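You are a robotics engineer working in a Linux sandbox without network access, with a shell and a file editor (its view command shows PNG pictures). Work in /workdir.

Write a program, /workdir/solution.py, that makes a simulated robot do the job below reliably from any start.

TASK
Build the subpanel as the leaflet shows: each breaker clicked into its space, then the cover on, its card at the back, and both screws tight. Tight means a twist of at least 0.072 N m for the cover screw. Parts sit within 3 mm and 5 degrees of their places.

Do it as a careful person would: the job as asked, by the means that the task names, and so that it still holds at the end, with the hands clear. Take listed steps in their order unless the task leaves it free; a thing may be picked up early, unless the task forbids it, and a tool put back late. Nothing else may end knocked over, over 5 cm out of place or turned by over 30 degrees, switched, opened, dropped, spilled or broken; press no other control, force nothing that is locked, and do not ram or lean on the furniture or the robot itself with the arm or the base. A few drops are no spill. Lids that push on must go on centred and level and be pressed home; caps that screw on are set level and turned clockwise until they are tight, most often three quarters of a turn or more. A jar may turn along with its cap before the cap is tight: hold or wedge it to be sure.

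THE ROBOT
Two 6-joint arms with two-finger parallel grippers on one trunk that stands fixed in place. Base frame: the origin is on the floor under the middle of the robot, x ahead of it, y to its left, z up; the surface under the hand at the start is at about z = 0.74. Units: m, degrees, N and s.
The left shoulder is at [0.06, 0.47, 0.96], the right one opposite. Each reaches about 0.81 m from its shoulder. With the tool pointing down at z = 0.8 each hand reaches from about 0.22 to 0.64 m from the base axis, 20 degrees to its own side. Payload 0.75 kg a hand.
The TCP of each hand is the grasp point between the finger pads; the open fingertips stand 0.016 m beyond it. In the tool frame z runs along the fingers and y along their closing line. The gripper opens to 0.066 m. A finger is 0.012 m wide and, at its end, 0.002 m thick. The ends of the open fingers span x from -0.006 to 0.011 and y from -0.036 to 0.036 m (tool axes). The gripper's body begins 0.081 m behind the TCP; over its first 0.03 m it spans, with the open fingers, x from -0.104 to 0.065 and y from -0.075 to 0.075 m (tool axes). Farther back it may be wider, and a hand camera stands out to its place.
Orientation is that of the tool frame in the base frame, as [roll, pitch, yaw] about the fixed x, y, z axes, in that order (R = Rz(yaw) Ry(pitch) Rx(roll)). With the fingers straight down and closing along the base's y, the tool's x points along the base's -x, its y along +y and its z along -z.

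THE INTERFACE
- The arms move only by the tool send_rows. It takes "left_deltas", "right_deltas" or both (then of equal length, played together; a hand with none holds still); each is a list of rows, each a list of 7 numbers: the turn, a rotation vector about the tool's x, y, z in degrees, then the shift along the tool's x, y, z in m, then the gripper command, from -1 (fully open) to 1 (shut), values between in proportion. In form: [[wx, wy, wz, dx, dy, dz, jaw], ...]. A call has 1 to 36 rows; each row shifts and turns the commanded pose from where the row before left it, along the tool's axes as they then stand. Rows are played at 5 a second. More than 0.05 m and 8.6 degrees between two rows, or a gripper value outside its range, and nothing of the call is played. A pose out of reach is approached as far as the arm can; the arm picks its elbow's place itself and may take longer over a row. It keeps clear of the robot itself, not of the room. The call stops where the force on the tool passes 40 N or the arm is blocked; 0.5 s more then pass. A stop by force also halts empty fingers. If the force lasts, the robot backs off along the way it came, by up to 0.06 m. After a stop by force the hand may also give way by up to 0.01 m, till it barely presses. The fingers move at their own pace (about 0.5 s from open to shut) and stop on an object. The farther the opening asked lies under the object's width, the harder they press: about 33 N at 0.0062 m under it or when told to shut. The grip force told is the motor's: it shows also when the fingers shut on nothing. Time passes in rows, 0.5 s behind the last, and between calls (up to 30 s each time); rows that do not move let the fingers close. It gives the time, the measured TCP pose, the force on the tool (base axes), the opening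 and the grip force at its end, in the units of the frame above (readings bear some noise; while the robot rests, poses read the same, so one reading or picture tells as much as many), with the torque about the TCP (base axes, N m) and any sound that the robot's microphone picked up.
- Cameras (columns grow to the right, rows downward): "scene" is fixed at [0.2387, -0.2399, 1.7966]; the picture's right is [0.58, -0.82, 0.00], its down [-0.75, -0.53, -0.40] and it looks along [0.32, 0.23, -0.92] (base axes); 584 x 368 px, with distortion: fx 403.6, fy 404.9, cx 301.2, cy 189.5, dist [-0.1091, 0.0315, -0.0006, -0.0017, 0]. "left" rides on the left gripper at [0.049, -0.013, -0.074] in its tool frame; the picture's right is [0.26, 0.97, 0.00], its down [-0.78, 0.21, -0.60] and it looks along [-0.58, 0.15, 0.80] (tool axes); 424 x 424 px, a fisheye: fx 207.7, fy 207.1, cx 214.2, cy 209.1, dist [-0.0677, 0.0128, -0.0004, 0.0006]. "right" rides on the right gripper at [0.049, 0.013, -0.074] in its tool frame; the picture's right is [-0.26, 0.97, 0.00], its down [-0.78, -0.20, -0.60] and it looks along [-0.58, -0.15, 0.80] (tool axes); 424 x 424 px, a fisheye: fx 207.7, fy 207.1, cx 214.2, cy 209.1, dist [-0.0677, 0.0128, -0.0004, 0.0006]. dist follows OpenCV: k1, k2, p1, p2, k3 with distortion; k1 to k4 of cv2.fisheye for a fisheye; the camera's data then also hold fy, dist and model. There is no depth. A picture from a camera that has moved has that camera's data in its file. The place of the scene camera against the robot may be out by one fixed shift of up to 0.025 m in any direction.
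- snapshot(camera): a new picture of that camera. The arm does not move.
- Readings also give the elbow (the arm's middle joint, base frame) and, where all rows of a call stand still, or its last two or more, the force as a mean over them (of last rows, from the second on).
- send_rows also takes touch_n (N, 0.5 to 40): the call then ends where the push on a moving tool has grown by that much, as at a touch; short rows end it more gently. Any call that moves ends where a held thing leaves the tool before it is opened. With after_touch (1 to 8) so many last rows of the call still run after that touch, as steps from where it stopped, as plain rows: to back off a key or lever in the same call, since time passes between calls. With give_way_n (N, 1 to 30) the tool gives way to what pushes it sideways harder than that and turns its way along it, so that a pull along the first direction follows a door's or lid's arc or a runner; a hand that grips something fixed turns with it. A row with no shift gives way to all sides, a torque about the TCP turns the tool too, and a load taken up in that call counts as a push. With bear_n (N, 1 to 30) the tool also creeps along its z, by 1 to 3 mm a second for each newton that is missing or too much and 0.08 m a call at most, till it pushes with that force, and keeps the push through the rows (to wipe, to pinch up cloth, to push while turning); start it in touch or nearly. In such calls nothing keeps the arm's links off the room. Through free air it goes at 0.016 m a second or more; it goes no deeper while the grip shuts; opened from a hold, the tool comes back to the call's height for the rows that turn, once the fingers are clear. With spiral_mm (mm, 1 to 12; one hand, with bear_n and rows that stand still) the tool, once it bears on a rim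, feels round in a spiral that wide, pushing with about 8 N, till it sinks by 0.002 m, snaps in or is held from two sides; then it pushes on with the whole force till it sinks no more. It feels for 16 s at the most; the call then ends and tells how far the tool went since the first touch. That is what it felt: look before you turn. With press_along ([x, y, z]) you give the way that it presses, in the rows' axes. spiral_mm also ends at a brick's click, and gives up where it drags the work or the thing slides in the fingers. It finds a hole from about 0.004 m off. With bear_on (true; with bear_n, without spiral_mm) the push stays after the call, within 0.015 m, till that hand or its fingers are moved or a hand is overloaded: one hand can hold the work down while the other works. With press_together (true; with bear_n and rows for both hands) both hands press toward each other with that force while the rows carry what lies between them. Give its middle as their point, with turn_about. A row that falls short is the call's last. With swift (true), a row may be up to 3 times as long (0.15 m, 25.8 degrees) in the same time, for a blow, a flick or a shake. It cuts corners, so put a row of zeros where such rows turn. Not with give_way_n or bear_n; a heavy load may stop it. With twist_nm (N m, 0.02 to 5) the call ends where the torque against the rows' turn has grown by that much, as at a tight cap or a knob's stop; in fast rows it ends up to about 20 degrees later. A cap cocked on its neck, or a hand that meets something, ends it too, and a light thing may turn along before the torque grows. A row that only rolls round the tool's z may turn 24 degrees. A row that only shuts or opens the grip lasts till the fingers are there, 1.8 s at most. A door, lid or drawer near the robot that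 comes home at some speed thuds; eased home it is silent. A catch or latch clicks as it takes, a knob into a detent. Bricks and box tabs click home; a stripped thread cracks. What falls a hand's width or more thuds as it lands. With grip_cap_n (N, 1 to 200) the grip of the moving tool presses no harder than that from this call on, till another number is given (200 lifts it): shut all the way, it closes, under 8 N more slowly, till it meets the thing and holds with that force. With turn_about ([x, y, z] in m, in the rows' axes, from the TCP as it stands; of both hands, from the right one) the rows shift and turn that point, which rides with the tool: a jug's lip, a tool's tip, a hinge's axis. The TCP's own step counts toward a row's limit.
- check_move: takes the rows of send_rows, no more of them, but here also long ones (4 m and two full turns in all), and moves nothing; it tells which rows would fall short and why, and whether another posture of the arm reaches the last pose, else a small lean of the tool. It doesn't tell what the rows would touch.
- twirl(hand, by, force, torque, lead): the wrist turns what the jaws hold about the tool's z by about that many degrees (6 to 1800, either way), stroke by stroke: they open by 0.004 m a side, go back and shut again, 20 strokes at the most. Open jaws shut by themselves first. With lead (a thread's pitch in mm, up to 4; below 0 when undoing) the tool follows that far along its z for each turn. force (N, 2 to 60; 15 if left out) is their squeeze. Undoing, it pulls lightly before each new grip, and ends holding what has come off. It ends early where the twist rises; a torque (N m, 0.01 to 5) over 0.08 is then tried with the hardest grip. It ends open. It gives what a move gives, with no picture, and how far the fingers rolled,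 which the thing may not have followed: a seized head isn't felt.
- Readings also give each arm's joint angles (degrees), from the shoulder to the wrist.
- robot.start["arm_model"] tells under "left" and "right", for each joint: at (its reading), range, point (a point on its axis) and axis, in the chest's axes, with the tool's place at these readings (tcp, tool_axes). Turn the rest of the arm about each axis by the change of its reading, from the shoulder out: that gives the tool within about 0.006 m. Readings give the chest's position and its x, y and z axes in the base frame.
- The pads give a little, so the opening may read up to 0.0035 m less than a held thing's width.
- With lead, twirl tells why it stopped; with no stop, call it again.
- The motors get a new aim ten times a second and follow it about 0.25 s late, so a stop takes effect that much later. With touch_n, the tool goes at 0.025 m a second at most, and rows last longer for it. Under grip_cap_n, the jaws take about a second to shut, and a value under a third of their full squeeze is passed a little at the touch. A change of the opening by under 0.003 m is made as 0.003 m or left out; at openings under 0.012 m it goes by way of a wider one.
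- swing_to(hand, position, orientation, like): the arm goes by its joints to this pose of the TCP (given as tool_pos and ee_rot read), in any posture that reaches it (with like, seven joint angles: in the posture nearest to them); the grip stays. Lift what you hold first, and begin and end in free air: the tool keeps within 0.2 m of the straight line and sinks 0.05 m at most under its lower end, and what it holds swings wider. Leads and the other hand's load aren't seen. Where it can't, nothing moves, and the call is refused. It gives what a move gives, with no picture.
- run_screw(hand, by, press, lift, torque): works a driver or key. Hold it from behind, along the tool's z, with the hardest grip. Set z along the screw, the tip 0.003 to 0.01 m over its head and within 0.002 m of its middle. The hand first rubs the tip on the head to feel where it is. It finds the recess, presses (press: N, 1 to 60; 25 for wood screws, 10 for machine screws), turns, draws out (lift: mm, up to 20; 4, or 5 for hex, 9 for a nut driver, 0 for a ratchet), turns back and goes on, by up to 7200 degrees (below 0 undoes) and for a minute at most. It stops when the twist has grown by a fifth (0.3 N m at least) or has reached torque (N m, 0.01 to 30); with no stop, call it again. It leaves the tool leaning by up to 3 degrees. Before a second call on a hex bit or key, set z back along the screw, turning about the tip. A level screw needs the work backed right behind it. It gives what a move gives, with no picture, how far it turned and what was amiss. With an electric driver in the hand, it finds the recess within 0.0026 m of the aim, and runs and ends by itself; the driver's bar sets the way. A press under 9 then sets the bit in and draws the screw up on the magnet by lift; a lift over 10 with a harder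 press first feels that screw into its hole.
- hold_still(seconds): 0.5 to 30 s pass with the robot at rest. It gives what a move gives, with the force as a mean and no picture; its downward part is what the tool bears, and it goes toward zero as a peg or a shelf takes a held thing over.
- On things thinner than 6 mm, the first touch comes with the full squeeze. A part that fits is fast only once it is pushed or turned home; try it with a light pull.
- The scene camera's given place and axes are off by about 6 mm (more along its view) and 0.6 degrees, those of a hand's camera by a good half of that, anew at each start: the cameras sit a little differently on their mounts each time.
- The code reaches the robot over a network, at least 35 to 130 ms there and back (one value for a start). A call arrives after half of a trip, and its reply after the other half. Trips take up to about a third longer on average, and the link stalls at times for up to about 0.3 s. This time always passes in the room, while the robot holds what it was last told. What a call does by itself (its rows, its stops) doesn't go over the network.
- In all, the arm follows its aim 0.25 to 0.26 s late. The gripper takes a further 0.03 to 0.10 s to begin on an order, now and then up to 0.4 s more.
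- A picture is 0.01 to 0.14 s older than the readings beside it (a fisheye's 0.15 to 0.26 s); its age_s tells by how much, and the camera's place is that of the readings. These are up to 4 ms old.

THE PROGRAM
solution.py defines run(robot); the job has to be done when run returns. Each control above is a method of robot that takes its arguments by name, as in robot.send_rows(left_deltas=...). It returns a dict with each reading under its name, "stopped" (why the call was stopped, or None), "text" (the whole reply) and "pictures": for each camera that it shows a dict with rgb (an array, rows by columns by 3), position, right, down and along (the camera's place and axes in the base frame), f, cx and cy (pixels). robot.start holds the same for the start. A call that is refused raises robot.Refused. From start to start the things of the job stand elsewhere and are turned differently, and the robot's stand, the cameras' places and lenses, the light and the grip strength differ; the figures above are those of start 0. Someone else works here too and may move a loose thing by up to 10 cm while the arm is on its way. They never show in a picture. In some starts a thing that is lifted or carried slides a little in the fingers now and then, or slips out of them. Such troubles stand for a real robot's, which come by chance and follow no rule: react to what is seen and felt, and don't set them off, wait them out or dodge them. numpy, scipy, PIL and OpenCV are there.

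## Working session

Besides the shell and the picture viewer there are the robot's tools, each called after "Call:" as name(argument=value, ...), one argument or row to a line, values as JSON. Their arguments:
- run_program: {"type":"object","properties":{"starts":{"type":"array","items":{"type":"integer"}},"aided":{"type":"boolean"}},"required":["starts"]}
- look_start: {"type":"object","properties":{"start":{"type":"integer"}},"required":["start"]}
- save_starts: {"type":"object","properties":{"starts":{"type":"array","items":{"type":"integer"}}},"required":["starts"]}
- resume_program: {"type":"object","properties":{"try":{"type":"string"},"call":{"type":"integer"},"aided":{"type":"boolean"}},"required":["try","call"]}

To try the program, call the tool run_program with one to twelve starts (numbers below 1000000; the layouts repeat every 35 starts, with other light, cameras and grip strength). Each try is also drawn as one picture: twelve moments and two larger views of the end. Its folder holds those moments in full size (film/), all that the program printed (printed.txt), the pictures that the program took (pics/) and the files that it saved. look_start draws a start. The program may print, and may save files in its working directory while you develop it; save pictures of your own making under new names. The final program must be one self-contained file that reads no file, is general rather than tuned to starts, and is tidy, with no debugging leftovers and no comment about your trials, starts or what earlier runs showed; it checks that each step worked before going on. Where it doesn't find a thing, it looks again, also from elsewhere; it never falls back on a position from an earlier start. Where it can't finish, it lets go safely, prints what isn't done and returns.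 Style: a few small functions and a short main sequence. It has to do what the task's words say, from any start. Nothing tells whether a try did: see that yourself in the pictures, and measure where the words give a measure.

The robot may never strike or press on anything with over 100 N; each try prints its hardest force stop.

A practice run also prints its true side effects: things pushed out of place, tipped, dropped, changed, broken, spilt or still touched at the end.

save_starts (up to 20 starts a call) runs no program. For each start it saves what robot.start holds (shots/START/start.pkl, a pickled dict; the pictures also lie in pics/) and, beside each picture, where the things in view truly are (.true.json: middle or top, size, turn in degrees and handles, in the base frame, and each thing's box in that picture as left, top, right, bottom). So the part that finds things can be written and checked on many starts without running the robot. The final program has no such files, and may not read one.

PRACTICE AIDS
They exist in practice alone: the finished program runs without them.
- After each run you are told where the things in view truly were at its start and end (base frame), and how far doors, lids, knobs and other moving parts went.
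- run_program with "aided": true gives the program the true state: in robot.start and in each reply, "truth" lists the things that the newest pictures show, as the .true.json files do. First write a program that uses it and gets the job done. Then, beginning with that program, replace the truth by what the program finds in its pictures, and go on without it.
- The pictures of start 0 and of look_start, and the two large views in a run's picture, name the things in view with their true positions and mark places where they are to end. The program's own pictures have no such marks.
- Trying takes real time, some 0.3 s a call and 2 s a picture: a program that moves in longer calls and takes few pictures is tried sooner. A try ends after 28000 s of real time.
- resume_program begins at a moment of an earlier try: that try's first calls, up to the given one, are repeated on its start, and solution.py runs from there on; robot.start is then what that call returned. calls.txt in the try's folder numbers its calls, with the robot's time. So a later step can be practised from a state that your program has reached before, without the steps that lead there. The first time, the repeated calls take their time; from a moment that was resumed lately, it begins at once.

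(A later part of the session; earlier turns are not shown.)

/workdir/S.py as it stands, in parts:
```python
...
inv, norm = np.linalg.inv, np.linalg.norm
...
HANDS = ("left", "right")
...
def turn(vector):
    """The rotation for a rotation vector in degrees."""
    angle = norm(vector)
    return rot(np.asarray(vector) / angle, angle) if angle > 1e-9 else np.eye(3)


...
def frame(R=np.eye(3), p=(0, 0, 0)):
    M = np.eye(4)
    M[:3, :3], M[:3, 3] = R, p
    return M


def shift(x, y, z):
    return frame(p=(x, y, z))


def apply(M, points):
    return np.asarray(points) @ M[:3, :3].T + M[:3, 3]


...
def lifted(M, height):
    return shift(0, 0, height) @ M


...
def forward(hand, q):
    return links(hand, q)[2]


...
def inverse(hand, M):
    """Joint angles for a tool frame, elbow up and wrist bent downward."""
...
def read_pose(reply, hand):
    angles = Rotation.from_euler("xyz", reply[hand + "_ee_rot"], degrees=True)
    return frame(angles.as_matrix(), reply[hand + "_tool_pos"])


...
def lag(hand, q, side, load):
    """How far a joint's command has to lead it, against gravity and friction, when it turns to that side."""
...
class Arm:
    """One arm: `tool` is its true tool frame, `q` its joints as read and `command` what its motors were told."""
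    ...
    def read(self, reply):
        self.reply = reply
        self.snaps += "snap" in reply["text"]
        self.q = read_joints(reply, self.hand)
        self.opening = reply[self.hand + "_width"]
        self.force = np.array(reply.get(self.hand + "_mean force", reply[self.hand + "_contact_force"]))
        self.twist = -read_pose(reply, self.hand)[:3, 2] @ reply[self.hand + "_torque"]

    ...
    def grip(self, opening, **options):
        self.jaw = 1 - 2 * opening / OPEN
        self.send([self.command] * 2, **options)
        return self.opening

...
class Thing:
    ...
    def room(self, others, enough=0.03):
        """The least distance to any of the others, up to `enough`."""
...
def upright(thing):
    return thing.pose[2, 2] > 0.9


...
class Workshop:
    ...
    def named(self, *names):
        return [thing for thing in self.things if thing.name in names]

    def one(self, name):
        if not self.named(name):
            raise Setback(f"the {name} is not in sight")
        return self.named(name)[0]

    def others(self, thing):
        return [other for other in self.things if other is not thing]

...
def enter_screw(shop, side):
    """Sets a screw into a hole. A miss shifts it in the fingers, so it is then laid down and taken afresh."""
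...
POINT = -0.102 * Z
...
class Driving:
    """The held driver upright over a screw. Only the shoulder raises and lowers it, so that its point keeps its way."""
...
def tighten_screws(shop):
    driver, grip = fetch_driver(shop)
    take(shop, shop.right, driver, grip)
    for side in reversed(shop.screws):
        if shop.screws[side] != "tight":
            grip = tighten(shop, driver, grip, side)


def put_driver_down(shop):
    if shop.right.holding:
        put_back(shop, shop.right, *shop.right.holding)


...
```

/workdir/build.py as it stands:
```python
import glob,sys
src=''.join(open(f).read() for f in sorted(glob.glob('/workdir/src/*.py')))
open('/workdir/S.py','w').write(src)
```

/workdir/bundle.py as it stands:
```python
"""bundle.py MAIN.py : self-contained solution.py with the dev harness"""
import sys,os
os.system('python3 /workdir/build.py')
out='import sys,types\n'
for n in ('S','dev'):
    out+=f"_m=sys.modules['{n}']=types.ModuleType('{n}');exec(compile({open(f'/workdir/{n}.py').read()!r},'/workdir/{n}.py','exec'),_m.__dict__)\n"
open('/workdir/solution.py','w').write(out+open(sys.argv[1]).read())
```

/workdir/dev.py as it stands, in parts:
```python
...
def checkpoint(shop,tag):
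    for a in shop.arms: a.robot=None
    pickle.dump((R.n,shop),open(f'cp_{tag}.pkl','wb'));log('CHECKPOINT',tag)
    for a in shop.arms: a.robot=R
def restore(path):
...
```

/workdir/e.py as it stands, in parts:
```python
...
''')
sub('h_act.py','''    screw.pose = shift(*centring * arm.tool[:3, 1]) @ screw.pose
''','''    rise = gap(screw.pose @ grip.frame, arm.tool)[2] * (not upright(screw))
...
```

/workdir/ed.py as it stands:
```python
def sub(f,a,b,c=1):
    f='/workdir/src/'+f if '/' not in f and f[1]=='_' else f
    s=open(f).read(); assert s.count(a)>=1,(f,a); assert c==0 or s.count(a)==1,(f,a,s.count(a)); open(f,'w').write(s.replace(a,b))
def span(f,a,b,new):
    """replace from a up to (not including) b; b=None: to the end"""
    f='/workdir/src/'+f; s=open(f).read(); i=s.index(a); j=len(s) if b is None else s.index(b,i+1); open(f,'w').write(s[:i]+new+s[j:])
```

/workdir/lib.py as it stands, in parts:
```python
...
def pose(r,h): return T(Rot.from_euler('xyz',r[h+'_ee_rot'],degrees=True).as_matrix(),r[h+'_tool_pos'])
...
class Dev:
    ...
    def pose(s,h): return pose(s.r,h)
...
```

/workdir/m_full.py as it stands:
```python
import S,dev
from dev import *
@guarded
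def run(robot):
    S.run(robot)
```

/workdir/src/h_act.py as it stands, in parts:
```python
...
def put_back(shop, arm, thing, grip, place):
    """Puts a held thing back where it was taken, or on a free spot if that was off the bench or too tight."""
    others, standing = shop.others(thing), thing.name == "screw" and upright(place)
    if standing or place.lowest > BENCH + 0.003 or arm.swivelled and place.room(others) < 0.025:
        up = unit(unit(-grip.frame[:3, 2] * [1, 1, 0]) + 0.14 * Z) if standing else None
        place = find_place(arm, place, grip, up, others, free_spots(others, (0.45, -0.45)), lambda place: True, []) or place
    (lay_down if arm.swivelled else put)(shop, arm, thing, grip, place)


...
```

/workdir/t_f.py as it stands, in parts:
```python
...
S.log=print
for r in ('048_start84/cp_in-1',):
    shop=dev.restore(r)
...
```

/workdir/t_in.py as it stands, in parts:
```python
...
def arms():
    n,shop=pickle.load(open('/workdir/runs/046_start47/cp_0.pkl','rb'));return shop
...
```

```bash
cd /workdir && cat > t_fake.py <<'E'
import dev,S,sys,io
from dev import *
class Fake:
    class Refused(Exception): pass
    def __init__(s): s.n=0;s.t=0;s.w={'left':.066,'right':.066};s.width=0.0079
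    def bind(s,shop): s.arms={a.hand:a for a in shop.arms};s.cmd={a.hand:forward(a.hand,a.command) for a in shop.arms}
    def reply(s):
        r={'text':'','stopped':None};s.n+=1
        for h,a in s.arms.items():
            q=inverse(h,s.cmd[h]);M=forward(h,q-lag(h,q,a.side,a.load)-a.bias)
            r[h+'_ee_rot']=Rotation.from_matrix(M[:3,:3]).as_euler('xyz',degrees=True);r[h+'_tool_pos']=M[:3,3];r[h+'_width']=s.w[h]
            r[h+'_contact_force']=[0,0,0.];r[h+'_torque']=[0,0,0.]
        return r
    def send_rows(s,**a):
        for h in HANDS:
            for row in a.get(h+'_deltas',[]):
                s.cmd[h]=s.cmd[h]@frame(turn(row[:3]),row[3:6]);s.w[h]=max(s.width,(1-row[6])/2*.066)
        return s.reply()
    def swing_to(s,hand,position,orientation,like):
        s.cmd[hand]=frame(Rotation.from_euler('xyz',orientation,degrees=True).as_matrix(),position);return s.reply()
F=dev.R=Fake();S.log=lambda *a:print(' ',*[str(x)[:60] for x in a[:5]]) if a[0] in ('facing','laid','blocked','SETBACK') else None
S.note=lambda *a,**k:None;S.checkpoint=S.note
S.confirm=lambda *a,**k:None;S.inspect=lambda *a,**k:True;S.Arm.look=lambda s:None
def held(shop,arm,view,thing,grip): return grip
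S.held_as=held
for run in sys.argv[1:]:
    shop=restore(run+'/cp_in-1');F.bind(shop);F.width=.0079
    sc=shop.named('screw')[0];print(run,'upright',upright(sc),sc.middle)
    res=[False,False,True];fi=S.feel_in
    def feel(*a):
        fi(*a);print('   screw at',sc.middle);return res.pop(0)
    S.feel_in=feel;S.enter_screw(shop,1);S.feel_in=fi
    F.width=.0315;S.watch_point=lambda shop,driver,grip,spot:apply(inv(grip.frame),POINT)
    st=S.Driving.stroke;res=[False,True,False,False,False,False,True]
    S.Driving.stroke=lambda s,o:(st(s,o),res.pop(0))[1]
    d=shop.one('driver');print('driver',d.middle,d.room(shop.others(d),.1))
    S.tighten_screws(shop);S.put_driver_down(shop);S.Driving.stroke=st;print(shop.screws,d.middle,F.n)
E
OMP_NUM_THREADS=1 python3 t_fake.py 052_start124 052_start130 052_start126 052_start129 2>&1 | tail -50
```

```text
052_start124 upright False [ 0.6799 -0.4591  0.7435]
  facing (-0.002, np.float64(23.295915202734896), 150) [41.8875 44.0394 74.7698 41.5165 78.9276 61.0686]
   screw at [ 0.4595 -0.4192  0.7424]
  facing (-0.002, np.float64(23.30437116802887), 150) [41.8868 44.0377 74.774  41.5193 78.9238 61.0657]
   screw at [ 0.459  -0.4184  0.7413]
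Traceback (most recent call last):
  File "/workdir/t_fake.py", line 32, in <module>
    S.feel_in=feel;S.enter_screw(shop,1);S.feel_in=fi
                   ~~~~~~~~~~~~~^^^^^^^^
  File "/workdir/S.py", line 2136, in enter_screw
    screw, planned = fetch_screw(shop)
                     ~~~~~~~~~~~^^^^^^
  File "/workdir/S.py", line 2085, in fetch_screw
    or any(make_room(shop, screw) for screw in screws) or any(shove(shop, screw) for screw in screws)):
                                                          ~~~^^^^^^^^^^^^^^^^^^^^^^^^^^^^^^^^^^^^^^^^
  File "/workdir/S.py", line 2085, in <genexpr>
    or any(make_room(shop, screw) for screw in screws) or any(shove(shop, screw) for screw in screws)):
                                                              ~~~~~^^^^^^^^^^^^^
  File "/workdir/S.py", line 1711, in shove
    survey(shop)
    ~~~~~~^^^^^^
  File "/workdir/S.py", line 1451, in survey
    views += tour(shop, shop.right, swing) + tour(shop, shop.left, swing)
             ~~~~^^^^^^^^^^^^^^^^^^^^^^^^^
  File "/workdir/S.py", line 1383, in tour
    picture = arm.picture()
  File "/workdir/S.py", line 376, in picture
    return self.robot.snapshot(camera=self.hand)["pictures"][self.hand]
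           ^^^^^^^^^^^^^^^^^^^
AttributeError: 'Fake' object has no attribute 'snapshot'
```

```bash
cd /workdir && sed -n 213,267p src/f_find.py; python3 - <<'E'
s=open('t_fake.py').read()
s=s.replace("S.inspect=lambda *a,**k:True;","")
s=s.replace("def held(","def insp(shop,sc,*a):\n    if not upright(sc): sc.pose=lifted(sc.pose,BENCH-sc.lowest)\n    return True\nS.inspect=insp\ndef held(")
open('t_fake.py','w').write(s)
E
OMP_NUM_THREADS=1 python3 t_fake.py 052_start124 052_start130 052_start126 052_start129 2>&1 | grep -v facing | tail -50
```

```text
def upright(thing):
    return thing.pose[2, 2] > 0.9


def on_cover(screw):
    return screw.lowest > BENCH + 0.03


def as_metal(view):
    """A view that shows nothing but how metallic each pixel looks."""
    plain = copy.copy(view)
    plain.tones = TONES[PAINT["wood"]] + view.metal[..., None] * (TONES[PAINT["metal"]] - TONES[PAINT["wood"]])
    return plain


def over_steel(view, box):
    """A view in which metal is whatever shows fine contrast where the bare cover or one of its holes should be."""
    pixels = np.stack(np.meshgrid(*[np.arange(0.5, n, 2) for n in view.rgb.shape[1::-1]]), -1)
    rays = view.rays(pixels).reshape(-1, 3)
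    depth, paint, _ = trace(view, rays, [box])
    from_hole = norm(abs(apply(inv(box.pose), view.camera[:3, 3] + depth[:, None] * rays)) - hole(1)[:3, 3], axis=1)
    steel = np.uint8((paint == PAINT["steel"]) | (paint < HIDDEN) & (from_hole < 0.005)).reshape(pixels.shape[:2])
    steel = np.float32(cv2.resize(cv2.erode(steel, np.ones((3, 3))), view.rgb.shape[1::-1]))
    light, plain = view.tones[..., 0] * steel, copy.copy(view)
    light += (1 - steel) * cv2.blur(light, (21, 21)) / (cv2.blur(steel, (21, 21)) + 1e-6)
    fine = cv2.GaussianBlur(light, (0, 0), 0.8) - cv2.medianBlur(np.uint8(40 * light), 15) / 40
    plain.metal = np.float32(np.where(steel, np.clip((cv2.GaussianBlur(abs(fine), (0, 0), 1) - 0.04) / 0.12, 0, 1), 0.3))
    return plain


def fit_screw(screw, views, others, turns):
    """Moves a screw, turned by one of these angles, onto the metal in the views; tells how well it then matches."""
    def cover(pose, own, moves):
        return np.mean([sample(view.metal, view.pixels(apply(pose, own) + moves)).mean(1) for view in views], axis=0)
    ends = [] if upright(screw) else [np.array([0.003 * Y, -0.003 * Y, 0 * Y]) + z * Z for z in (-0.006, 0.029)]
    for span, yaws in ((0.003 if upright(screw) else 0.008, [0] if upright(screw) else turns), (0.0012, range(-8, 9, 2))):
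        moves, best = grid(*[-span, 1.01 * span] * 2, span / 6, 0).reshape(-1, 1, 3), (-1, None)
        for yaw in yaws:
            pose = shift(*screw.middle) @ frame(rot(Z, yaw)) @ shift(*-screw.middle) @ screw.pose
            share = cover(pose, SCREW_FILL, moves) - 0.5 * sum(cover(pose, end, moves) for end in ends)
            best = max(best, (share.max(), shift(*moves[share.argmax(), 0]) @ pose), key=lambda hit: hit[0])
        screw.pose = best[1]
    if on_cover(screw):
        return min(cover(screw.pose, SCREW_FILL[SCREW_FILL[:, 2] // 0.0075 == third], np.zeros((1, 1, 3)))[0] for third in range(3))
    refine(screw, [as_metal(view) for view in views], others, LYING, reach=(3, 2))
    return best[0]


def find_on_cover(views, box, side):
    """The screw lying near one of the cover's holes that fits the views best, and how well it does."""
    views, lying = [over_steel(view, box) for view in views], resting(Thing("screw", SCREW, frame(rot(Y, 82))), np.zeros(3), 0)
    screws = [lying.at(box.pose @ hole(side) @ shift(*spot) @ lying.pose)
              for spot in grid(-0.06, 0.062, -0.012, 0.013, 0.012, -BENCH - 0.0005).reshape(-1, 3)]
    return max(((fit_screw(screw, views, [box], range(0, 360, 15)) * (screw.room([box]) > -0.006), screw) for screw in screws),
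               key=lambda hit: hit[0])
052_start124 upright False [ 0.6799 -0.4591  0.7435]
   screw at [ 0.4595 -0.4192  0.7424]
   screw at [ 0.459  -0.4184  0.7424]
   screw at [ 0.4585 -0.4177  0.7424]
driver [ 0.2776 -0.5787  0.753 ] 0.018650976127999652
  laid [-0.0258  0.0352 -0.0209  0.0086  0.006  -0.0054] [0. 0. 0.]
{-1: 'tight', 1: 'tight'} [ 0.44  -0.46   0.757] 302
052_start130 upright False [ 0.6008 -0.4259  0.7435]
   screw at [ 0.4587 -0.4183  0.7435]
   screw at [ 0.4574 -0.4165  0.7435]
   screw at [ 0.4561 -0.4148  0.7435]
driver [ 0.3028 -0.5827  0.7538] 0.1
  laid [-0.0394 -0.016  -0.0253 -0.0035  0.0086  0.    ] [0. 0. 0.]
{-1: 'tight', 1: 'tight'} [ 0.3028 -0.5827  0.7538] 603
052_start126 upright False [ 0.5395 -0.5206  0.7435]
   screw at [ 0.4405 -0.4196  0.7468]
   screw at [ 0.4403 -0.4602  0.7468]
   screw at [ 0.4403 -0.4602  0.7468]
driver [ 0.2766 -0.5806  0.7492] 0.02072432541370861
  laid [-0.0563 -0.3126 -0.0385 -0.0099  0.0099  0.004 ] [0. 0. 0.]
{-1: 'tight', 1: 'tight'} [ 0.44   -0.5     0.7563] 913
052_start129 upright False [ 0.6818 -0.5068  0.7435]
   screw at [ 0.4586 -0.4182  0.7435]
   screw at [ 0.4573 -0.4165  0.7436]
   screw at [ 0.4559 -0.4147  0.7436]
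driver [ 0.2781 -0.578   0.7537] 0.01927960040102422
  laid [-0.0333  0.0371 -0.0302  0.009   0.0077 -0.0051] [0. 0. 0.]
{-1: 'tight', 1: 'tight'} [ 0.44   -0.46    0.7569] 1220
```

```bash
cd /workdir && for r in runs/052*; do echo $r $(grep surveyed $r/log.txt | head -1 | grep -o "'screw', array([^)]*)"); done; grep -E "surveyed|laid|!!" runs/052_start130/log.txt | tail -4 | cut -c1-700
```

```text
runs/052_start124 'screw', array([ 0.62 , -0.483, 0.76 ]) 'screw', array([ 0.68 , -0.459, 0.744])
runs/052_start125 'screw', array([ 0.733, -0.39 , 0.744]) 'screw', array([ 0.683, -0.324, 0.744])
runs/052_start126 'screw', array([ 0.547, -0.368, 0.76 ]) 'screw', array([ 0.539, -0.521, 0.744])
runs/052_start127 'screw', array([ 0.57 , -0.44 , 0.744]) 'screw', array([ 0.64 , -0.324, 0.744])
runs/052_start128 'screw', array([ 0.641, -0.452, 0.744]) 'screw', array([ 0.502, -0.348, 0.744])
runs/052_start129 'screw', array([ 0.642, -0.586, 0.744]) 'screw', array([ 0.681, -0.507, 0.744])
runs/052_start130 'screw', array([ 0.6 , -0.426, 0.744]) 'screw', array([ 0.514, -0.452, 0.744])
runs/052_start131 'screw', array([ 0.527, -0.401, 0.744]) 'screw', array([ 0.499, -0.375, 0.744])
runs/052_start132 'screw', array([ 0.701, -0.458, 0.744]) 'screw', array([ 0.562, -0.378, 0.744])
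runs/052_start133 'screw', array([ 0.641, -0.33 , 0.744]) 'screw', array([ 0.676, -0.395, 0.744])
runs/052_start135 'screw', array([ 0.419, -0.208, 0.744])
runs/052_start136 'screw', array([ 0.552, -0.265, 0.744]) 'screw', array([ 0.673, -0.245, 0.744])
[1348 2822s]    !! send_rows stopped in row 27 (right hand): the held thing left the tool; the commanded pose is now the measured one
[1365 2860s]    !! send_rows stopped in row 9 (right hand): the held thing left the tool; the commanded pose is now the measured one heard: thud
[1446 2998s] surveyed ('box', array([ 0.312, -0.171,  0.788])) ('leaflet', array([ 0.835, -0.144,  0.877])) ('driver', array([ 0.306, -0.416,  0.754])) ('stand', array([0.042, 0.   , 0.78 ])) ('holder', array([ 0.657, -0.431,  0.75 ]))
[1671 3463s]    !! send_rows stopped in row 32 (right hand): the force on the tool passed its limit at 40 N (the readings are from after the stop); the commanded pose is now the measured one
```

```bash
cd /workdir && python3 - <<'E'
from ed import *
sub('h_act.py','arm.swivelled and place.room(others) < 0.025','arm.swivelled and place.room(shop.named("box")) < 0.03')
s=open('t_fake.py').read()
s=s.replace("shop=restore(run+'/cp_in-1');F.bind(shop)","shop=restore(run+'/cp_7');F.bind(shop);shop.one('box').pose=shift(0,-.09,0)@shop.one('box').pose")
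s=s.replace("sc.middle);return","sc.middle,sc.pose[:3,2],sc.lowest);return")
open('t_fake.py','w').write(s)
E
python3 build.py; OMP_NUM_THREADS=1 python3 t_fake.py 052_start124 052_start126 2>&1 | grep -v facing | tail -50
```

```text
052_start124 upright True [ 0.6201 -0.4825  0.76  ]
   screw at [ 0.621  -0.4823  0.76  ] [0. 0. 1.] 0.7490082700910266
   screw at [ 0.44   -0.46    0.7435] [ 0.7646 -0.6294  0.1386] 0.74
   screw at [ 0.44   -0.46    0.7435] [ 0.7646 -0.6294  0.1386] 0.74
driver [ 0.2776 -0.5787  0.753 ] 0.018650976127999652
  laid [ 0.1016  0.1877 -0.0003  0.021  -0.0086 -0.0088] [0. 0. 0.]
{-1: 'tight', 1: 'tight'} [ 0.2776 -0.5787  0.753 ] 307
052_start126 upright True [ 0.5466 -0.3679  0.76  ]
   screw at [ 0.5519 -0.3664  0.7601] [0. 0. 1.] 0.7491213696827436
   screw at [ 0.44   -0.46    0.7435] [0.5474 0.8253 0.1386] 0.74
   screw at [ 0.44   -0.46    0.7435] [0.5474 0.8253 0.1386] 0.74
driver [ 0.2766 -0.5806  0.7492] 0.02072432541370861
  laid [-0.0522  0.0267 -0.074   0.0063  0.0123 -0.    ] [0. 0. 0.]
{-1: 'tight', 1: 'tight'} [ 0.5    -0.52    0.7563] 652
```

```bash
cd /workdir && python3 bundle.py m_full.py && python3 -c "import solution"
```

```text
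(no output)
```

Call:
run_program(
  starts=[140,141,142,143,144,145,146,147,148,149,150,151],
)

```text
start 140: the program ran to its end; ended at 2998 s after 1483 calls; force stops 2, the hardest at 57 N; side effects: none; picture: runs/053_start140/film.png
truly, at the start (base frame, m): panel cover middle [0.714, 0.253, 0.756], turned -107.0 degrees; double breaker middle [0.686, -0.311, 0.765], turned -64.0 degrees; single breaker middle [0.526, 0.136, 0.752], turned 10.0 degrees; single breaker middle [0.524, -0.308, 0.752], turned -4.0 degrees; single breaker middle [0.415, 0.16, 0.752], turned -102.0 degrees; single breaker middle [0.529, -0.392, 0.782], turned -98.0 degrees; single breaker middle [0.532, 0.278, 0.752], turned -2.0 degrees; single breaker middle [0.549, -0.47, 0.752], turned 169.0 degrees; cover screw middle [0.61, -0.345, 0.743], turned 0.0 degrees; panel screwdriver middle [0.465, -0.1, 0.755], turned -112.0 degrees; subpanel box middle [0.62, -0.1, 0.777], turned -90.0 degrees
truly, at the end (base frame, m): panel cover middle [0.318, -0.175, 0.821], turned -93.0 degrees; double breaker middle [0.322, -0.098, 0.793], turned -94.0 degrees; single breaker middle [0.312, -0.262, 0.794], turned -94.0 degrees; single breaker middle [0.318, -0.161, 0.794], turned -94.0 degrees; single breaker middle [0.316, -0.186, 0.794], turned -94.0 degrees; single breaker middle [0.32, -0.136, 0.794], turned -93.0 degrees; single breaker middle [0.313, -0.237, 0.794], turned -94.0 degrees; single breaker middle [0.315, -0.212, 0.794], turned -94.0 degrees; cover screw middle [0.31, -0.295, 0.809], turned -79.0 degrees; panel screwdriver middle [0.298, -0.589, 0.755], turned -91.0 degrees; subpanel box middle [0.317, -0.174, 0.777], turned -93.0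 degrees; cover screw holder middle [0.65, -0.43, 0.749], turned -90.0 degrees
calls 1483 t 2998 cpu 116

start 141: the program ran to its end; ended at 2846 s after 1454 calls; force stops 1, the hardest at 44 N; side effects: none; picture: runs/053_start141/film.png
truly, at the start (base frame, m): panel cover middle [0.64, 0.417, 0.756], turned 0.0 degrees; double breaker middle [0.64, -0.21, 0.765], turned 104.0 degrees; single breaker middle [0.507, 0.195, 0.782], turned -70.0 degrees; single breaker middle [0.363, -0.173, 0.752], turned 145.0 degrees; single breaker middle [0.473, 0.241, 0.752], turned 10.0 degrees; single breaker middle [0.512, -0.278, 0.782], turned -89.0 degrees; single breaker middle [0.336, 0.227, 0.752], turned -45.0 degrees; single breaker middle [0.413, -0.386, 0.752], turned 157.0 degrees; panel screwdriver middle [0.403, 0.045, 0.755], turned -83.0 degrees; subpanel box middle [0.57, 0.0, 0.777], turned -90.0 degrees; cover screw holder middle [0.6, -0.33, 0.749], turned -90.0 degrees
truly, at the end (base frame, m): panel cover middle [0.331, -0.167, 0.821], turned -82.0 degrees; double breaker middle [0.32, -0.091, 0.794], turned -83.0 degrees; single breaker middle [0.342, -0.255, 0.794], turned -83.0 degrees; single breaker middle [0.329, -0.154, 0.794], turned -83.0 degrees; single breaker middle [0.332, -0.179, 0.794], turned -83.0 degrees; single breaker middle [0.326, -0.129, 0.794], turned -83.0 degrees; single breaker middle [0.339, -0.23, 0.794], turned -83.0 degrees; single breaker middle [0.336, -0.205, 0.794], turned -83.0 degrees; cover screw middle [0.347, -0.288, 0.809], turned -101.0 degrees; cover screw middle [0.314, -0.046, 0.809], turned -67.0 degrees; panel screwdriver middle [0.32, -0.544, 0.755], turned 73.0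 degrees; cover screw holder middle [0.6, -0.33, 0.749], turned -90.0 degrees; subpanel box middle [0.331, -0.167, 0.777], turned -82.0 degrees
calls 1454 t 2846 cpu 107

start 142: the program ran to its end; ended at 3350 s after 1555 calls; force stops 0; side effects: none; picture: runs/053_start142/film.png
truly, at the start (base frame, m): panel cover middle [0.721, 0.273, 0.756], turned 86.0 degrees; double breaker middle [0.625, -0.319, 0.765], turned -59.0 degrees; single breaker middle [0.419, 0.079, 0.752], turned 177.0 degrees; single breaker middle [0.505, -0.304, 0.782], turned -60.0 degrees; single breaker middle [0.449, 0.179, 0.752], turned -95.0 degrees; single breaker middle [0.404, -0.274, 0.782], turned -64.0 degrees; single breaker middle [0.403, 0.308, 0.752], turned 115.0 degrees; single breaker middle [0.515, -0.456, 0.752], turned -91.0 degrees; panel screwdriver middle [0.403, -0.123, 0.755], turned -91.0 degrees; subpanel box middle [0.57, -0.1, 0.777], turned -90.0 degrees; cover screw holder middle [0.6, -0.43, 0.749], turned -90.0 degrees
truly, at the end (base frame, m): panel cover middle [0.32, -0.175, 0.821], turned -95.0 degrees; double breaker middle [0.325, -0.099, 0.794], turned -94.0 degrees; single breaker middle [0.313, -0.264, 0.794], turned -95.0 degrees; single breaker middle [0.321, -0.163, 0.794], turned -95.0 degrees; single breaker middle [0.319, -0.188, 0.794], turned -95.0 degrees; single breaker middle [0.323, -0.137, 0.794], turned -95.0 degrees; single breaker middle [0.315, -0.238, 0.794], turned -94.0 degrees; single breaker middle [0.317, -0.213, 0.794], turned -95.0 degrees; cover screw middle [0.31, -0.297, 0.809], turned -112.0 degrees; panel screwdriver middle [0.272, -0.592, 0.753], turned -132.0 degrees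; cover screw holder middle [0.6, -0.43, 0.749], turned -90.0 degrees; subpanel box middle [0.32, -0.175, 0.777], turned -94.0 degrees
calls 1555 t 3350 cpu 133

start 143: the program ran to its end; ended at 4630 s after 2090 calls; force stops 2, the hardest at 40 N; side effects: none; picture: runs/053_start143/film.png
truly, at the start (base frame, m): panel cover middle [0.741, 0.255, 0.756], turned -93.0 degrees; double breaker middle [0.613, -0.279, 0.765], turned -103.0 degrees; single breaker middle [0.351, 0.072, 0.752], turned 170.0 degrees; single breaker middle [0.318, -0.172, 0.752], turned 159.0 degrees; single breaker middle [0.577, 0.188, 0.752], turned 107.0 degrees; single breaker middle [0.449, -0.383, 0.752], turned -173.0 degrees; single breaker middle [0.4, 0.312, 0.752], turned 80.0 degrees; single breaker middle [0.437, -0.539, 0.752], turned -62.0 degrees; panel screwdriver middle [0.417, -0.093, 0.755], turned -91.0 degrees; subpanel box middle [0.57, -0.1, 0.777], turned -90.0 degrees
truly, at the end (base frame, m): panel cover middle [0.315, -0.169, 0.821], turned -90.0 degrees; double breaker middle [0.315, -0.094, 0.794], turned -90.0 degrees; single breaker middle [0.315, -0.259, 0.794], turned -90.0 degrees; single breaker middle [0.315, -0.157, 0.794], turned -90.0 degrees; single breaker middle [0.315, -0.183, 0.794], turned -90.0 degrees; single breaker middle [0.315, -0.132, 0.794], turned -90.0 degrees; single breaker middle [0.315, -0.233, 0.794], turned -90.0 degrees; single breaker middle [0.315, -0.208, 0.794], turned -90.0 degrees; cover screw middle [0.315, -0.048, 0.809], turned -111.0 degrees; cover screw middle [0.315, -0.292, 0.809], turned -140.0 degrees; panel screwdriver middle [0.438, -0.492, 0.755], turned 44.0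 degrees; subpanel box middle [0.315, -0.17, 0.777], turned -90.0 degrees; cover screw holder middle [0.657, -0.456, 0.749], turned -99.0 degrees
calls 2090 t 4630 cpu 404

start 144: the program ran to its end; ended at 3104 s after 1432 calls; force stops 0; side effects: none; picture: runs/053_start144/film.png
truly, at the start (base frame, m): panel cover middle [0.635, 0.265, 0.756], turned -90.0 degrees; double breaker middle [0.674, -0.262, 0.765], turned -18.0 degrees; single breaker middle [0.295, 0.106, 0.752], turned 69.0 degrees; single breaker middle [0.422, -0.227, 0.752], turned 67.0 degrees; single breaker middle [0.478, 0.252, 0.752], turned -140.0 degrees; single breaker middle [0.494, -0.338, 0.752], turned 177.0 degrees; single breaker middle [0.356, 0.305, 0.752], turned -93.0 degrees; single breaker middle [0.436, -0.474, 0.752], turned 33.0 degrees; panel screwdriver middle [0.386, -0.062, 0.755], turned -120.0 degrees; subpanel box middle [0.57, -0.05, 0.777], turned -90.0 degrees
truly, at the end (base frame, m): panel cover middle [0.32, -0.176, 0.821], turned -87.0 degrees; double breaker middle [0.316, -0.099, 0.794], turned -87.0 degrees; single breaker middle [0.326, -0.264, 0.794], turned -87.0 degrees; single breaker middle [0.32, -0.163, 0.794], turned -87.0 degrees; single breaker middle [0.321, -0.188, 0.794], turned -87.0 degrees; single breaker middle [0.323, -0.214, 0.794], turned -87.0 degrees; single breaker middle [0.324, -0.239, 0.794], turned -87.0 degrees; single breaker middle [0.318, -0.137, 0.794], turned -87.0 degrees; cover screw middle [0.328, -0.297, 0.809], turned -20.0 degrees; cover screw middle [0.313, -0.054, 0.809], turned 83.0 degrees; panel screwdriver middle [0.266, -0.573, 0.755], turned 134.0 degrees; cover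 screw holder middle [0.6, -0.38, 0.749], turned -90.0 degrees; subpanel box middle [0.321, -0.175, 0.777], turned -87.0 degrees
calls 1432 t 3104 cpu 84

start 145: the program ran to its end; ended at 3140 s after 1541 calls; force stops 0; side effects: none; picture: runs/053_start145/film.png
truly, at the start (base frame, m): panel cover middle [0.702, 0.285, 0.756], turned -89.0 degrees; double breaker middle [0.648, -0.27, 0.765], turned -49.0 degrees; single breaker middle [0.343, 0.03, 0.752], turned -104.0 degrees; single breaker middle [0.549, -0.226, 0.752], turned -85.0 degrees; single breaker middle [0.533, 0.19, 0.752], turned -68.0 degrees; single breaker middle [0.327, -0.241, 0.752], turned -122.0 degrees; single breaker middle [0.341, 0.327, 0.752], turned -124.0 degrees; single breaker middle [0.394, -0.374, 0.752], turned -22.0 degrees; panel screwdriver middle [0.438, -0.061, 0.755], turned -83.0 degrees; subpanel box middle [0.57, -0.05, 0.777], turned -90.0 degrees
truly, at the end (base frame, m): panel cover middle [0.32, -0.167, 0.821], turned -92.0 degrees; double breaker middle [0.321, -0.091, 0.794], turned -92.0 degrees; single breaker middle [0.316, -0.256, 0.794], turned -92.0 degrees; single breaker middle [0.32, -0.155, 0.794], turned -92.0 degrees; single breaker middle [0.319, -0.18, 0.794], turned -92.0 degrees; single breaker middle [0.32, -0.129, 0.794], turned -92.0 degrees; single breaker middle [0.317, -0.231, 0.794], turned -92.0 degrees; single breaker middle [0.318, -0.206, 0.794], turned -92.0 degrees; cover screw middle [0.315, -0.289, 0.809], turned -146.0 degrees; panel screwdriver middle [0.292, -0.569, 0.755], turned 137.0 degrees; cover screw holder middle [0.6, -0.38, 0.749], turned -90.0 degrees; subpanel box middle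 [0.319, -0.167, 0.777], turned -92.0 degrees
calls 1541 t 3140 cpu 74

start 146: the program ran to its end; ended at 4445 s after 2120 calls; force stops 1, the hardest at 40 N; side effects: none; picture: runs/053_start146/film.png
truly, at the start (base frame, m): panel cover middle [0.689, 0.294, 0.756], turned -102.0 degrees; double breaker middle [0.642, -0.28, 0.765], turned 80.0 degrees; single breaker middle [0.373, 0.123, 0.752], turned 110.0 degrees; single breaker middle [0.52, -0.252, 0.752], turned 103.0 degrees; single breaker middle [0.478, 0.249, 0.752], turned -9.0 degrees; single breaker middle [0.328, -0.194, 0.752], turned 89.0 degrees; single breaker middle [0.34, 0.293, 0.752], turned -40.0 degrees; single breaker middle [0.314, -0.357, 0.752], turned 168.0 degrees; panel screwdriver middle [0.43, -0.07, 0.755], turned -97.0 degrees; subpanel box middle [0.57, -0.05, 0.777], turned -90.0 degrees
truly, at the end (base frame, m): panel cover middle [0.31, -0.173, 0.821], turned -91.0 degrees; double breaker middle [0.312, -0.096, 0.794], turned -91.0 degrees; single breaker middle [0.311, -0.135, 0.794], turned -92.0 degrees; single breaker middle [0.311, -0.16, 0.794], turned -92.0 degrees; single breaker middle [0.31, -0.185, 0.794], turned -92.0 degrees; single breaker middle [0.31, -0.211, 0.794], turned -92.0 degrees; single breaker middle [0.309, -0.236, 0.794], turned -92.0 degrees; single breaker middle [0.309, -0.262, 0.794], turned -91.0 degrees; cover screw middle [0.308, -0.295, 0.809], turned -78.0 degrees; cover screw middle [0.313, -0.051, 0.809], turned 76.0 degrees; panel screwdriver middle [0.434, -0.495, 0.755], turned 31.0 degrees; cover screw holder middle [0.6, -0.38, 0.749], turned -90.0 degrees; subpanel box middle [0.31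, -0.173, 0.777], turned -91.0 degrees
calls 2120 t 4445 cpu 254

start 147: the program ran to its end; ended at 2624 s after 1259 calls; force stops 4, the hardest at 40 N; side effects: none; picture: runs/053_start147/film.png
truly, at the start (base frame, m): panel cover middle [0.72, 0.295, 0.756], turned -103.0 degrees; double breaker middle [0.659, -0.274, 0.765], turned 166.0 degrees; single breaker middle [0.52, 0.16, 0.752], turned 140.0 degrees; single breaker middle [0.553, -0.229, 0.752], turned 9.0 degrees; single breaker middle [0.348, 0.125, 0.752], turned 51.0 degrees; single breaker middle [0.354, -0.255, 0.752], turned 128.0 degrees; single breaker middle [0.506, 0.295, 0.752], turned 124.0 degrees; single breaker middle [0.488, -0.384, 0.752], turned -94.0 degrees; cover screw middle [0.471, -0.311, 0.743], turned -93.0 degrees; panel screwdriver middle [0.479, -0.048, 0.755], turned -104.0 degrees; subpanel box middle [0.62, -0.05, 0.777], turned -90.0 degrees
truly, at the end (base frame, m): panel cover middle [0.323, -0.175, 0.821], turned -91.0 degrees; double breaker middle [0.326, -0.098, 0.794], turned -92.0 degrees; single breaker middle [0.321, -0.263, 0.794], turned -92.0 degrees; single breaker middle [0.324, -0.162, 0.794], turned -92.0 degrees; single breaker middle [0.323, -0.187, 0.794], turned -91.0 degrees; single breaker middle [0.325, -0.136, 0.794], turned -92.0 degrees; single breaker middle [0.322, -0.238, 0.794], turned -92.0 degrees; single breaker middle [0.323, -0.212, 0.794], turned -92.0 degrees; cover screw middle [0.327, -0.052, 0.809], turned -50.0 degrees; cover screw middle [0.321, -0.296, 0.809], turned -107.0 degrees; panel screwdriver middle [0.283, -0.571, 0.755], turned 90.0 degrees; subpanel box middle [0.324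, -0.174, 0.777], turned -91.0 degrees; cover screw holder middle [0.65, -0.38, 0.749], turned -90.0 degrees
calls 1259 t 2624 cpu 85

start 148: the program ran to its end; ended at 4792 s after 2300 calls; force stops 0; side effects: sub driver is still touched; picture: runs/053_start148/film.png
truly, at the start (base frame, m): panel cover middle [0.7, 0.253, 0.756], turned 71.0 degrees; double breaker middle [0.595, -0.357, 0.765], turned -44.0 degrees; single breaker middle [0.349, -0.031, 0.752], turned -85.0 degrees; single breaker middle [0.302, -0.222, 0.752], turned -32.0 degrees; single breaker middle [0.437, 0.117, 0.782], turned -91.0 degrees; single breaker middle [0.352, -0.362, 0.752], turned -80.0 degrees; single breaker middle [0.329, 0.179, 0.752], turned 27.0 degrees; single breaker middle [0.47, -0.511, 0.782], turned -74.0 degrees; cover screw middle [0.454, -0.438, 0.743], turned 98.0 degrees; panel screwdriver middle [0.452, -0.116, 0.755], turned -90.0 degrees; subpanel box middle [0.57, -0.15, 0.777], turned -90.0 degrees; leaflet middle [0.787, -0.219, 0.873], turned -90.0 degrees; cover screw holder middle [0.6, -0.48, 0.749], turned -90.0 degrees
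truly, at the end (base frame, m): panel cover middle [0.309, -0.162, 0.821], turned -93.0 degrees; double breaker middle [0.313, -0.087, 0.794], turned -93.0 degrees; single breaker middle [0.308, -0.201, 0.794], turned -93.0 degrees; single breaker middle [0.311, -0.15, 0.794], turned -93.0 degrees; single breaker middle [0.309, -0.176, 0.794], turned -93.0 degrees; single breaker middle [0.312, -0.125, 0.794], turned -93.0 degrees; single breaker middle [0.307, -0.226, 0.794], turned -93.0 degrees; single breaker middle [0.306, -0.252, 0.794], turned -93.0 degrees; cover screw middle [0.305, -0.285, 0.809], turned -33.0 degrees; cover screw middle [0.315, -0.041, 0.809], turned 0.0 degrees; panel screwdriver middle [0.344, -0.494, 0.954], turned 170.0 degrees; subpanel box middle [0.31, -0.163, 0.777], turned -93.0 degrees; leaflet middle [0.787, -0.219, 0.873], turned -90.0 degrees; cover screw holder middle [0.603, -0.478, 0.749], turned -91.0 degrees
EXC RuntimeError('call cap')
calls 2301 t 4792 cpu 211

start 149: the program ran to its end; ended at 4178 s after 1857 calls; force stops 1, the hardest at 40 N; side effects: none; picture: runs/053_start149/film.png
truly, at the start (base frame, m): panel cover middle [0.72, 0.277, 0.756], turned 103.0 degrees; double breaker middle [0.613, -0.316, 0.765], turned 175.0 degrees; single breaker middle [0.465, 0.123, 0.752], turned 179.0 degrees; single breaker middle [0.307, -0.146, 0.752], turned 20.0 degrees; single breaker middle [0.552, 0.222, 0.782], turned -81.0 degrees; single breaker middle [0.317, -0.344, 0.752], turned 9.0 degrees; single breaker middle [0.357, 0.271, 0.752], turned 122.0 degrees; single breaker middle [0.364, -0.507, 0.752], turned -15.0 degrees; cover screw middle [0.503, -0.297, 0.743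], turned -96.0 degrees; cover screw middle [0.618, -0.546, 0.743], turned -69.0 degrees; panel screwdriver middle [0.403, -0.064, 0.755], turned -94.0 degrees; subpanel box middle [0.57, -0.1, 0.777], turned -90.0 degrees
truly, at the end (base frame, m): panel cover middle [0.308, -0.177, 0.821], turned -95.0 degrees; double breaker middle [0.315, -0.101, 0.794], turned -96.0 degrees; single breaker middle [0.312, -0.139, 0.794], turned -96.0 degrees; single breaker middle [0.31, -0.164, 0.794], turned -95.0 degrees; single breaker middle [0.307, -0.19, 0.794], turned -96.0 degrees; single breaker middle [0.305, -0.215, 0.794], turned -96.0 degrees; single breaker middle [0.303, -0.24, 0.794], turned -95.0 degrees; single breaker middle [0.3, -0.265, 0.794], turned -95.0 degrees; cover screw middle [0.297, -0.298, 0.809], turned -113.0 degrees; cover screw middle [0.319, -0.055, 0.809], turned -68.0 degrees; panel screwdriver middle [0.258, -0.57, 0.755], turned 119.0 degrees; cover screw holder middle [0.6, -0.43, 0.749], turned -90.0 degrees; subpanel box middle [0.308, -0.177, 0.777], turned -95.0 degrees
calls 1857 t 4178 cpu 96

start 150: the program ran to its end; ended at 3129 s after 1388 calls; force stops 0; side effects: none; picture: runs/053_start150/film.png
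truly, at the start (base frame, m): panel cover middle [0.653, 0.235, 0.756], turned -93.0 degrees; double breaker middle [0.657, -0.304, 0.765], turned -128.0 degrees; single breaker middle [0.495, 0.086, 0.752], turned 102.0 degrees; single breaker middle [0.535, -0.326, 0.752], turned 114.0 degrees; single breaker middle [0.385, 0.149, 0.752], turned 20.0 degrees; single breaker middle [0.389, -0.309, 0.752], turned 24.0 degrees; single breaker middle [0.462, 0.334, 0.752], turned 73.0 degrees; single breaker middle [0.397, -0.52, 0.752], turned -75.0 degrees; panel screwdriver middle [0.398, -0.133, 0.755], turned -106.0 degrees; subpanel box middle [0.57, -0.1, 0.777], turned -90.0 degrees
truly, at the end (base frame, m): panel cover middle [0.315, -0.171, 0.821], turned -93.0 degrees; double breaker middle [0.32, -0.094, 0.794], turned -93.0 degrees; single breaker middle [0.311, -0.259, 0.794], turned -93.0 degrees; single breaker middle [0.316, -0.158, 0.794], turned -93.0 degrees; single breaker middle [0.315, -0.183, 0.794], turned -94.0 degrees; single breaker middle [0.314, -0.208, 0.794], turned -93.0 degrees; single breaker middle [0.313, -0.234, 0.794], turned -93.0 degrees; single breaker middle [0.318, -0.132, 0.794], turned -93.0 degrees; cover screw middle [0.31, -0.292, 0.809], turned -110.0 degrees; cover screw middle [0.322, -0.049, 0.809], turned -86.0 degrees; panel screwdriver middle [0.28, -0.574, 0.755], turned 134.0 degrees; cover screw holder middle [0.6, -0.43, 0.749], turned -90.0 degrees; subpanel box middle [0.316, -0.17, 0.777], turned -93.0 degrees
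calls 1388 t 3129 cpu 75

start 151: the program ran to its end; ended at 4810 s after 2300 calls; force stops 0; side effects: none; picture: runs/053_start151/film.png
truly, at the start (base frame, m): panel cover middle [0.658, 0.299, 0.756], turned -78.0 degrees; double breaker middle [0.554, -0.278, 0.765], turned -175.0 degrees; single breaker middle [0.326, 0.089, 0.752], turned -173.0 degrees; single breaker middle [0.363, -0.261, 0.752], turned 156.0 degrees; single breaker middle [0.487, 0.171, 0.782], turned -106.0 degrees; single breaker middle [0.478, -0.317, 0.782], turned 2.0 degrees; single breaker middle [0.384, 0.289, 0.752], turned -174.0 degrees; single breaker middle [0.513, -0.459, 0.752], turned 174.0 degrees; panel screwdriver middle [0.448, -0.045, 0.755], turned -93.0 degrees; subpanel box middle [0.57, -0.05, 0.777], turned -90.0 degrees
truly, at the end (base frame, m): panel cover middle [0.325, -0.177, 0.821], turned -93.0 degrees; double breaker middle [0.329, -0.1, 0.794], turned -94.0 degrees; single breaker middle [0.32, -0.265, 0.794], turned -94.0 degrees; single breaker middle [0.325, -0.164, 0.794], turned -94.0 degrees; single breaker middle [0.324, -0.189, 0.794], turned -94.0 degrees; single breaker middle [0.327, -0.138, 0.794], turned -93.0 degrees; single breaker middle [0.321, -0.24, 0.794], turned -93.0 degrees; single breaker middle [0.322, -0.215, 0.794], turned -94.0 degrees; cover screw middle [0.332, -0.055, 0.81], turned 105.0 degrees; subpanel box middle [0.325, -0.176, 0.777], turned -93.0 degrees; cover screw holder middle [0.6, -0.38, 0.749], turned -90.0 degrees
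EXC RuntimeError('call cap')
calls 2301 t 4810 cpu 263
```

```bash
cd /workdir; for r in runs/053*; do echo "== $r $(cat $r/printed.txt | head -3)"; grep -E "SETBACK|CHECKPOINT (6|7|in|down|8)|passed its limit" $r/log.txt | sed -E 's/ [0-9]+s\]//; s/SETBACK //; s/CHECKPOINT/CP/; s/ +!! send_rows stopped in row [0-9]+ \((left|right) hand\): the force on the tool passed its limit at ([0-9]+) N.*/ \1 \2N/' | tr '\n' ';' | cut -c1-900; echo; done
```

```text
== runs/053_start140 calls 1483 t 2998 cpu 116
[207 the right arm was stopped on its way;[487 the right arm was stopped on its way;[727 right 57N;[751 CP 6;[912 CP 7;[1011 CP in-1;[1127 right 40N;[1159 CP in1;[1367 CP down;[1476 CP 8;

== runs/053_start141 calls 1454 t 2846 cpu 107
[526 CP 6;[615 CP 7;[764 right 44N;[773 the screw is not in its hole;[994 CP in-1;[1140 CP in1;[1329 CP down;[1446 CP 8;

== runs/053_start142 calls 1555 t 3350 cpu 133
[351 the right arm was stopped on its way;[674 CP 6;[837 CP 7;[969 CP in-1;[1105 CP in1;[1264 CP down;[1328 the driver is not in the fingers;[1437 CP down;[1548 CP 8;

== runs/053_start143 calls 2090 t 4630 cpu 404
[365 the left arm was stopped on its way;[488 the right arm was stopped on its way;[598 the right arm was stopped on its way;[900 CP 6;[958 CP 7;[962 left 40N;[1068 CP in-1;[1088 the screw is not in the fingers;[1587 CP in1;[1740 CP down;[1774 the driver is not in the fingers;[1855 CP down;[1865 right 40N;[1865 the right arm was stopped on its way;[1957 CP down;[2083 CP 8;

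== runs/053_start144 calls 1432 t 3104 cpu 84
[425 the right arm was stopped on its way;[604 CP 6;[662 CP 7;[802 CP in-1;[1038 CP in1;[1206 CP down;[1424 CP 8;

== runs/053_start145 calls 1541 t 3140 cpu 74
[621 CP 6;[749 CP 7;[885 CP in-1;[1024 CP in1;[1233 CP down;[1534 CP 8;

== runs/053_start146 calls 2120 t 4445 cpu 254
[122 the red is not where it was;[314 the right arm was stopped on its way;[689 the right arm was stopped on its way;[800 the blue is not in the fingers;[908 the blue is not in the fingers;[1016 the blue is not in the fingers;[1128 the blue is not in the fingers;[1335 CP 6;[1367 the left arm was stopped on its way;[1523 CP 7;[1620 CP in-1;[1701 right 40N;[1753 CP in1;[1909 CP down;[1920 the right arm was stopped on its way;[2001 CP down;[2111 CP 8;

== runs/053_start147 calls 1259 t 2624 cpu 85
[500 CP 6;[560 CP 7;[564 left 40N;[677 CP in-1;[734 the screw is not in the fingers;[954 CP in1;[1019 right 40N;[1027 right 40N;[1110 right 40N;[1127 CP down;[1251 CP 8;

== runs/053_start148 EXC RuntimeError('call cap')
calls 2301 t 4792 cpu 211
[111 the right arm was stopped on its way;[456 the right arm was stopped on its way;[567 the right arm was stopped on its way;[737 the left arm was stopped on its way;[876 the left arm was stopped on its way;[1059 CP 6;[1233 CP 7;[1352 CP in-1;[1708 the right arm was stopped on its way;[1829 the screw is not in the fingers;[2051 CP in1;[2219 CP down;

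== runs/053_start149 calls 1857 t 4178 cpu 96
[558 CP 6;[724 CP 7;[1154 CP in-1;[1288 CP in1;[1405 right 40N;[1487 CP down;[1850 CP 8;

== runs/053_start150 calls 1388 t 3129 cpu 75
[551 CP 6;[646 CP 7;[1024 CP in-1;[1119 CP in1;[1289 CP down;[1381 CP 8;

== runs/053_start151 EXC RuntimeError('call cap')
calls 2301 t 4810 cpu 263
[260 the right arm was stopped on its way;[577 the left arm was stopped on its way;[713 the right arm was stopped on its way;[1055 CP 6;[1135 CP 7;[1271 CP in-1;[1428 the screw is not in the fingers;[1542 something is in the right hand's way;[1738 the screw is not in the fingers;[1865 the screw is not in the fingers;[2020 no screw can be taken;[2258 CP in1;
```

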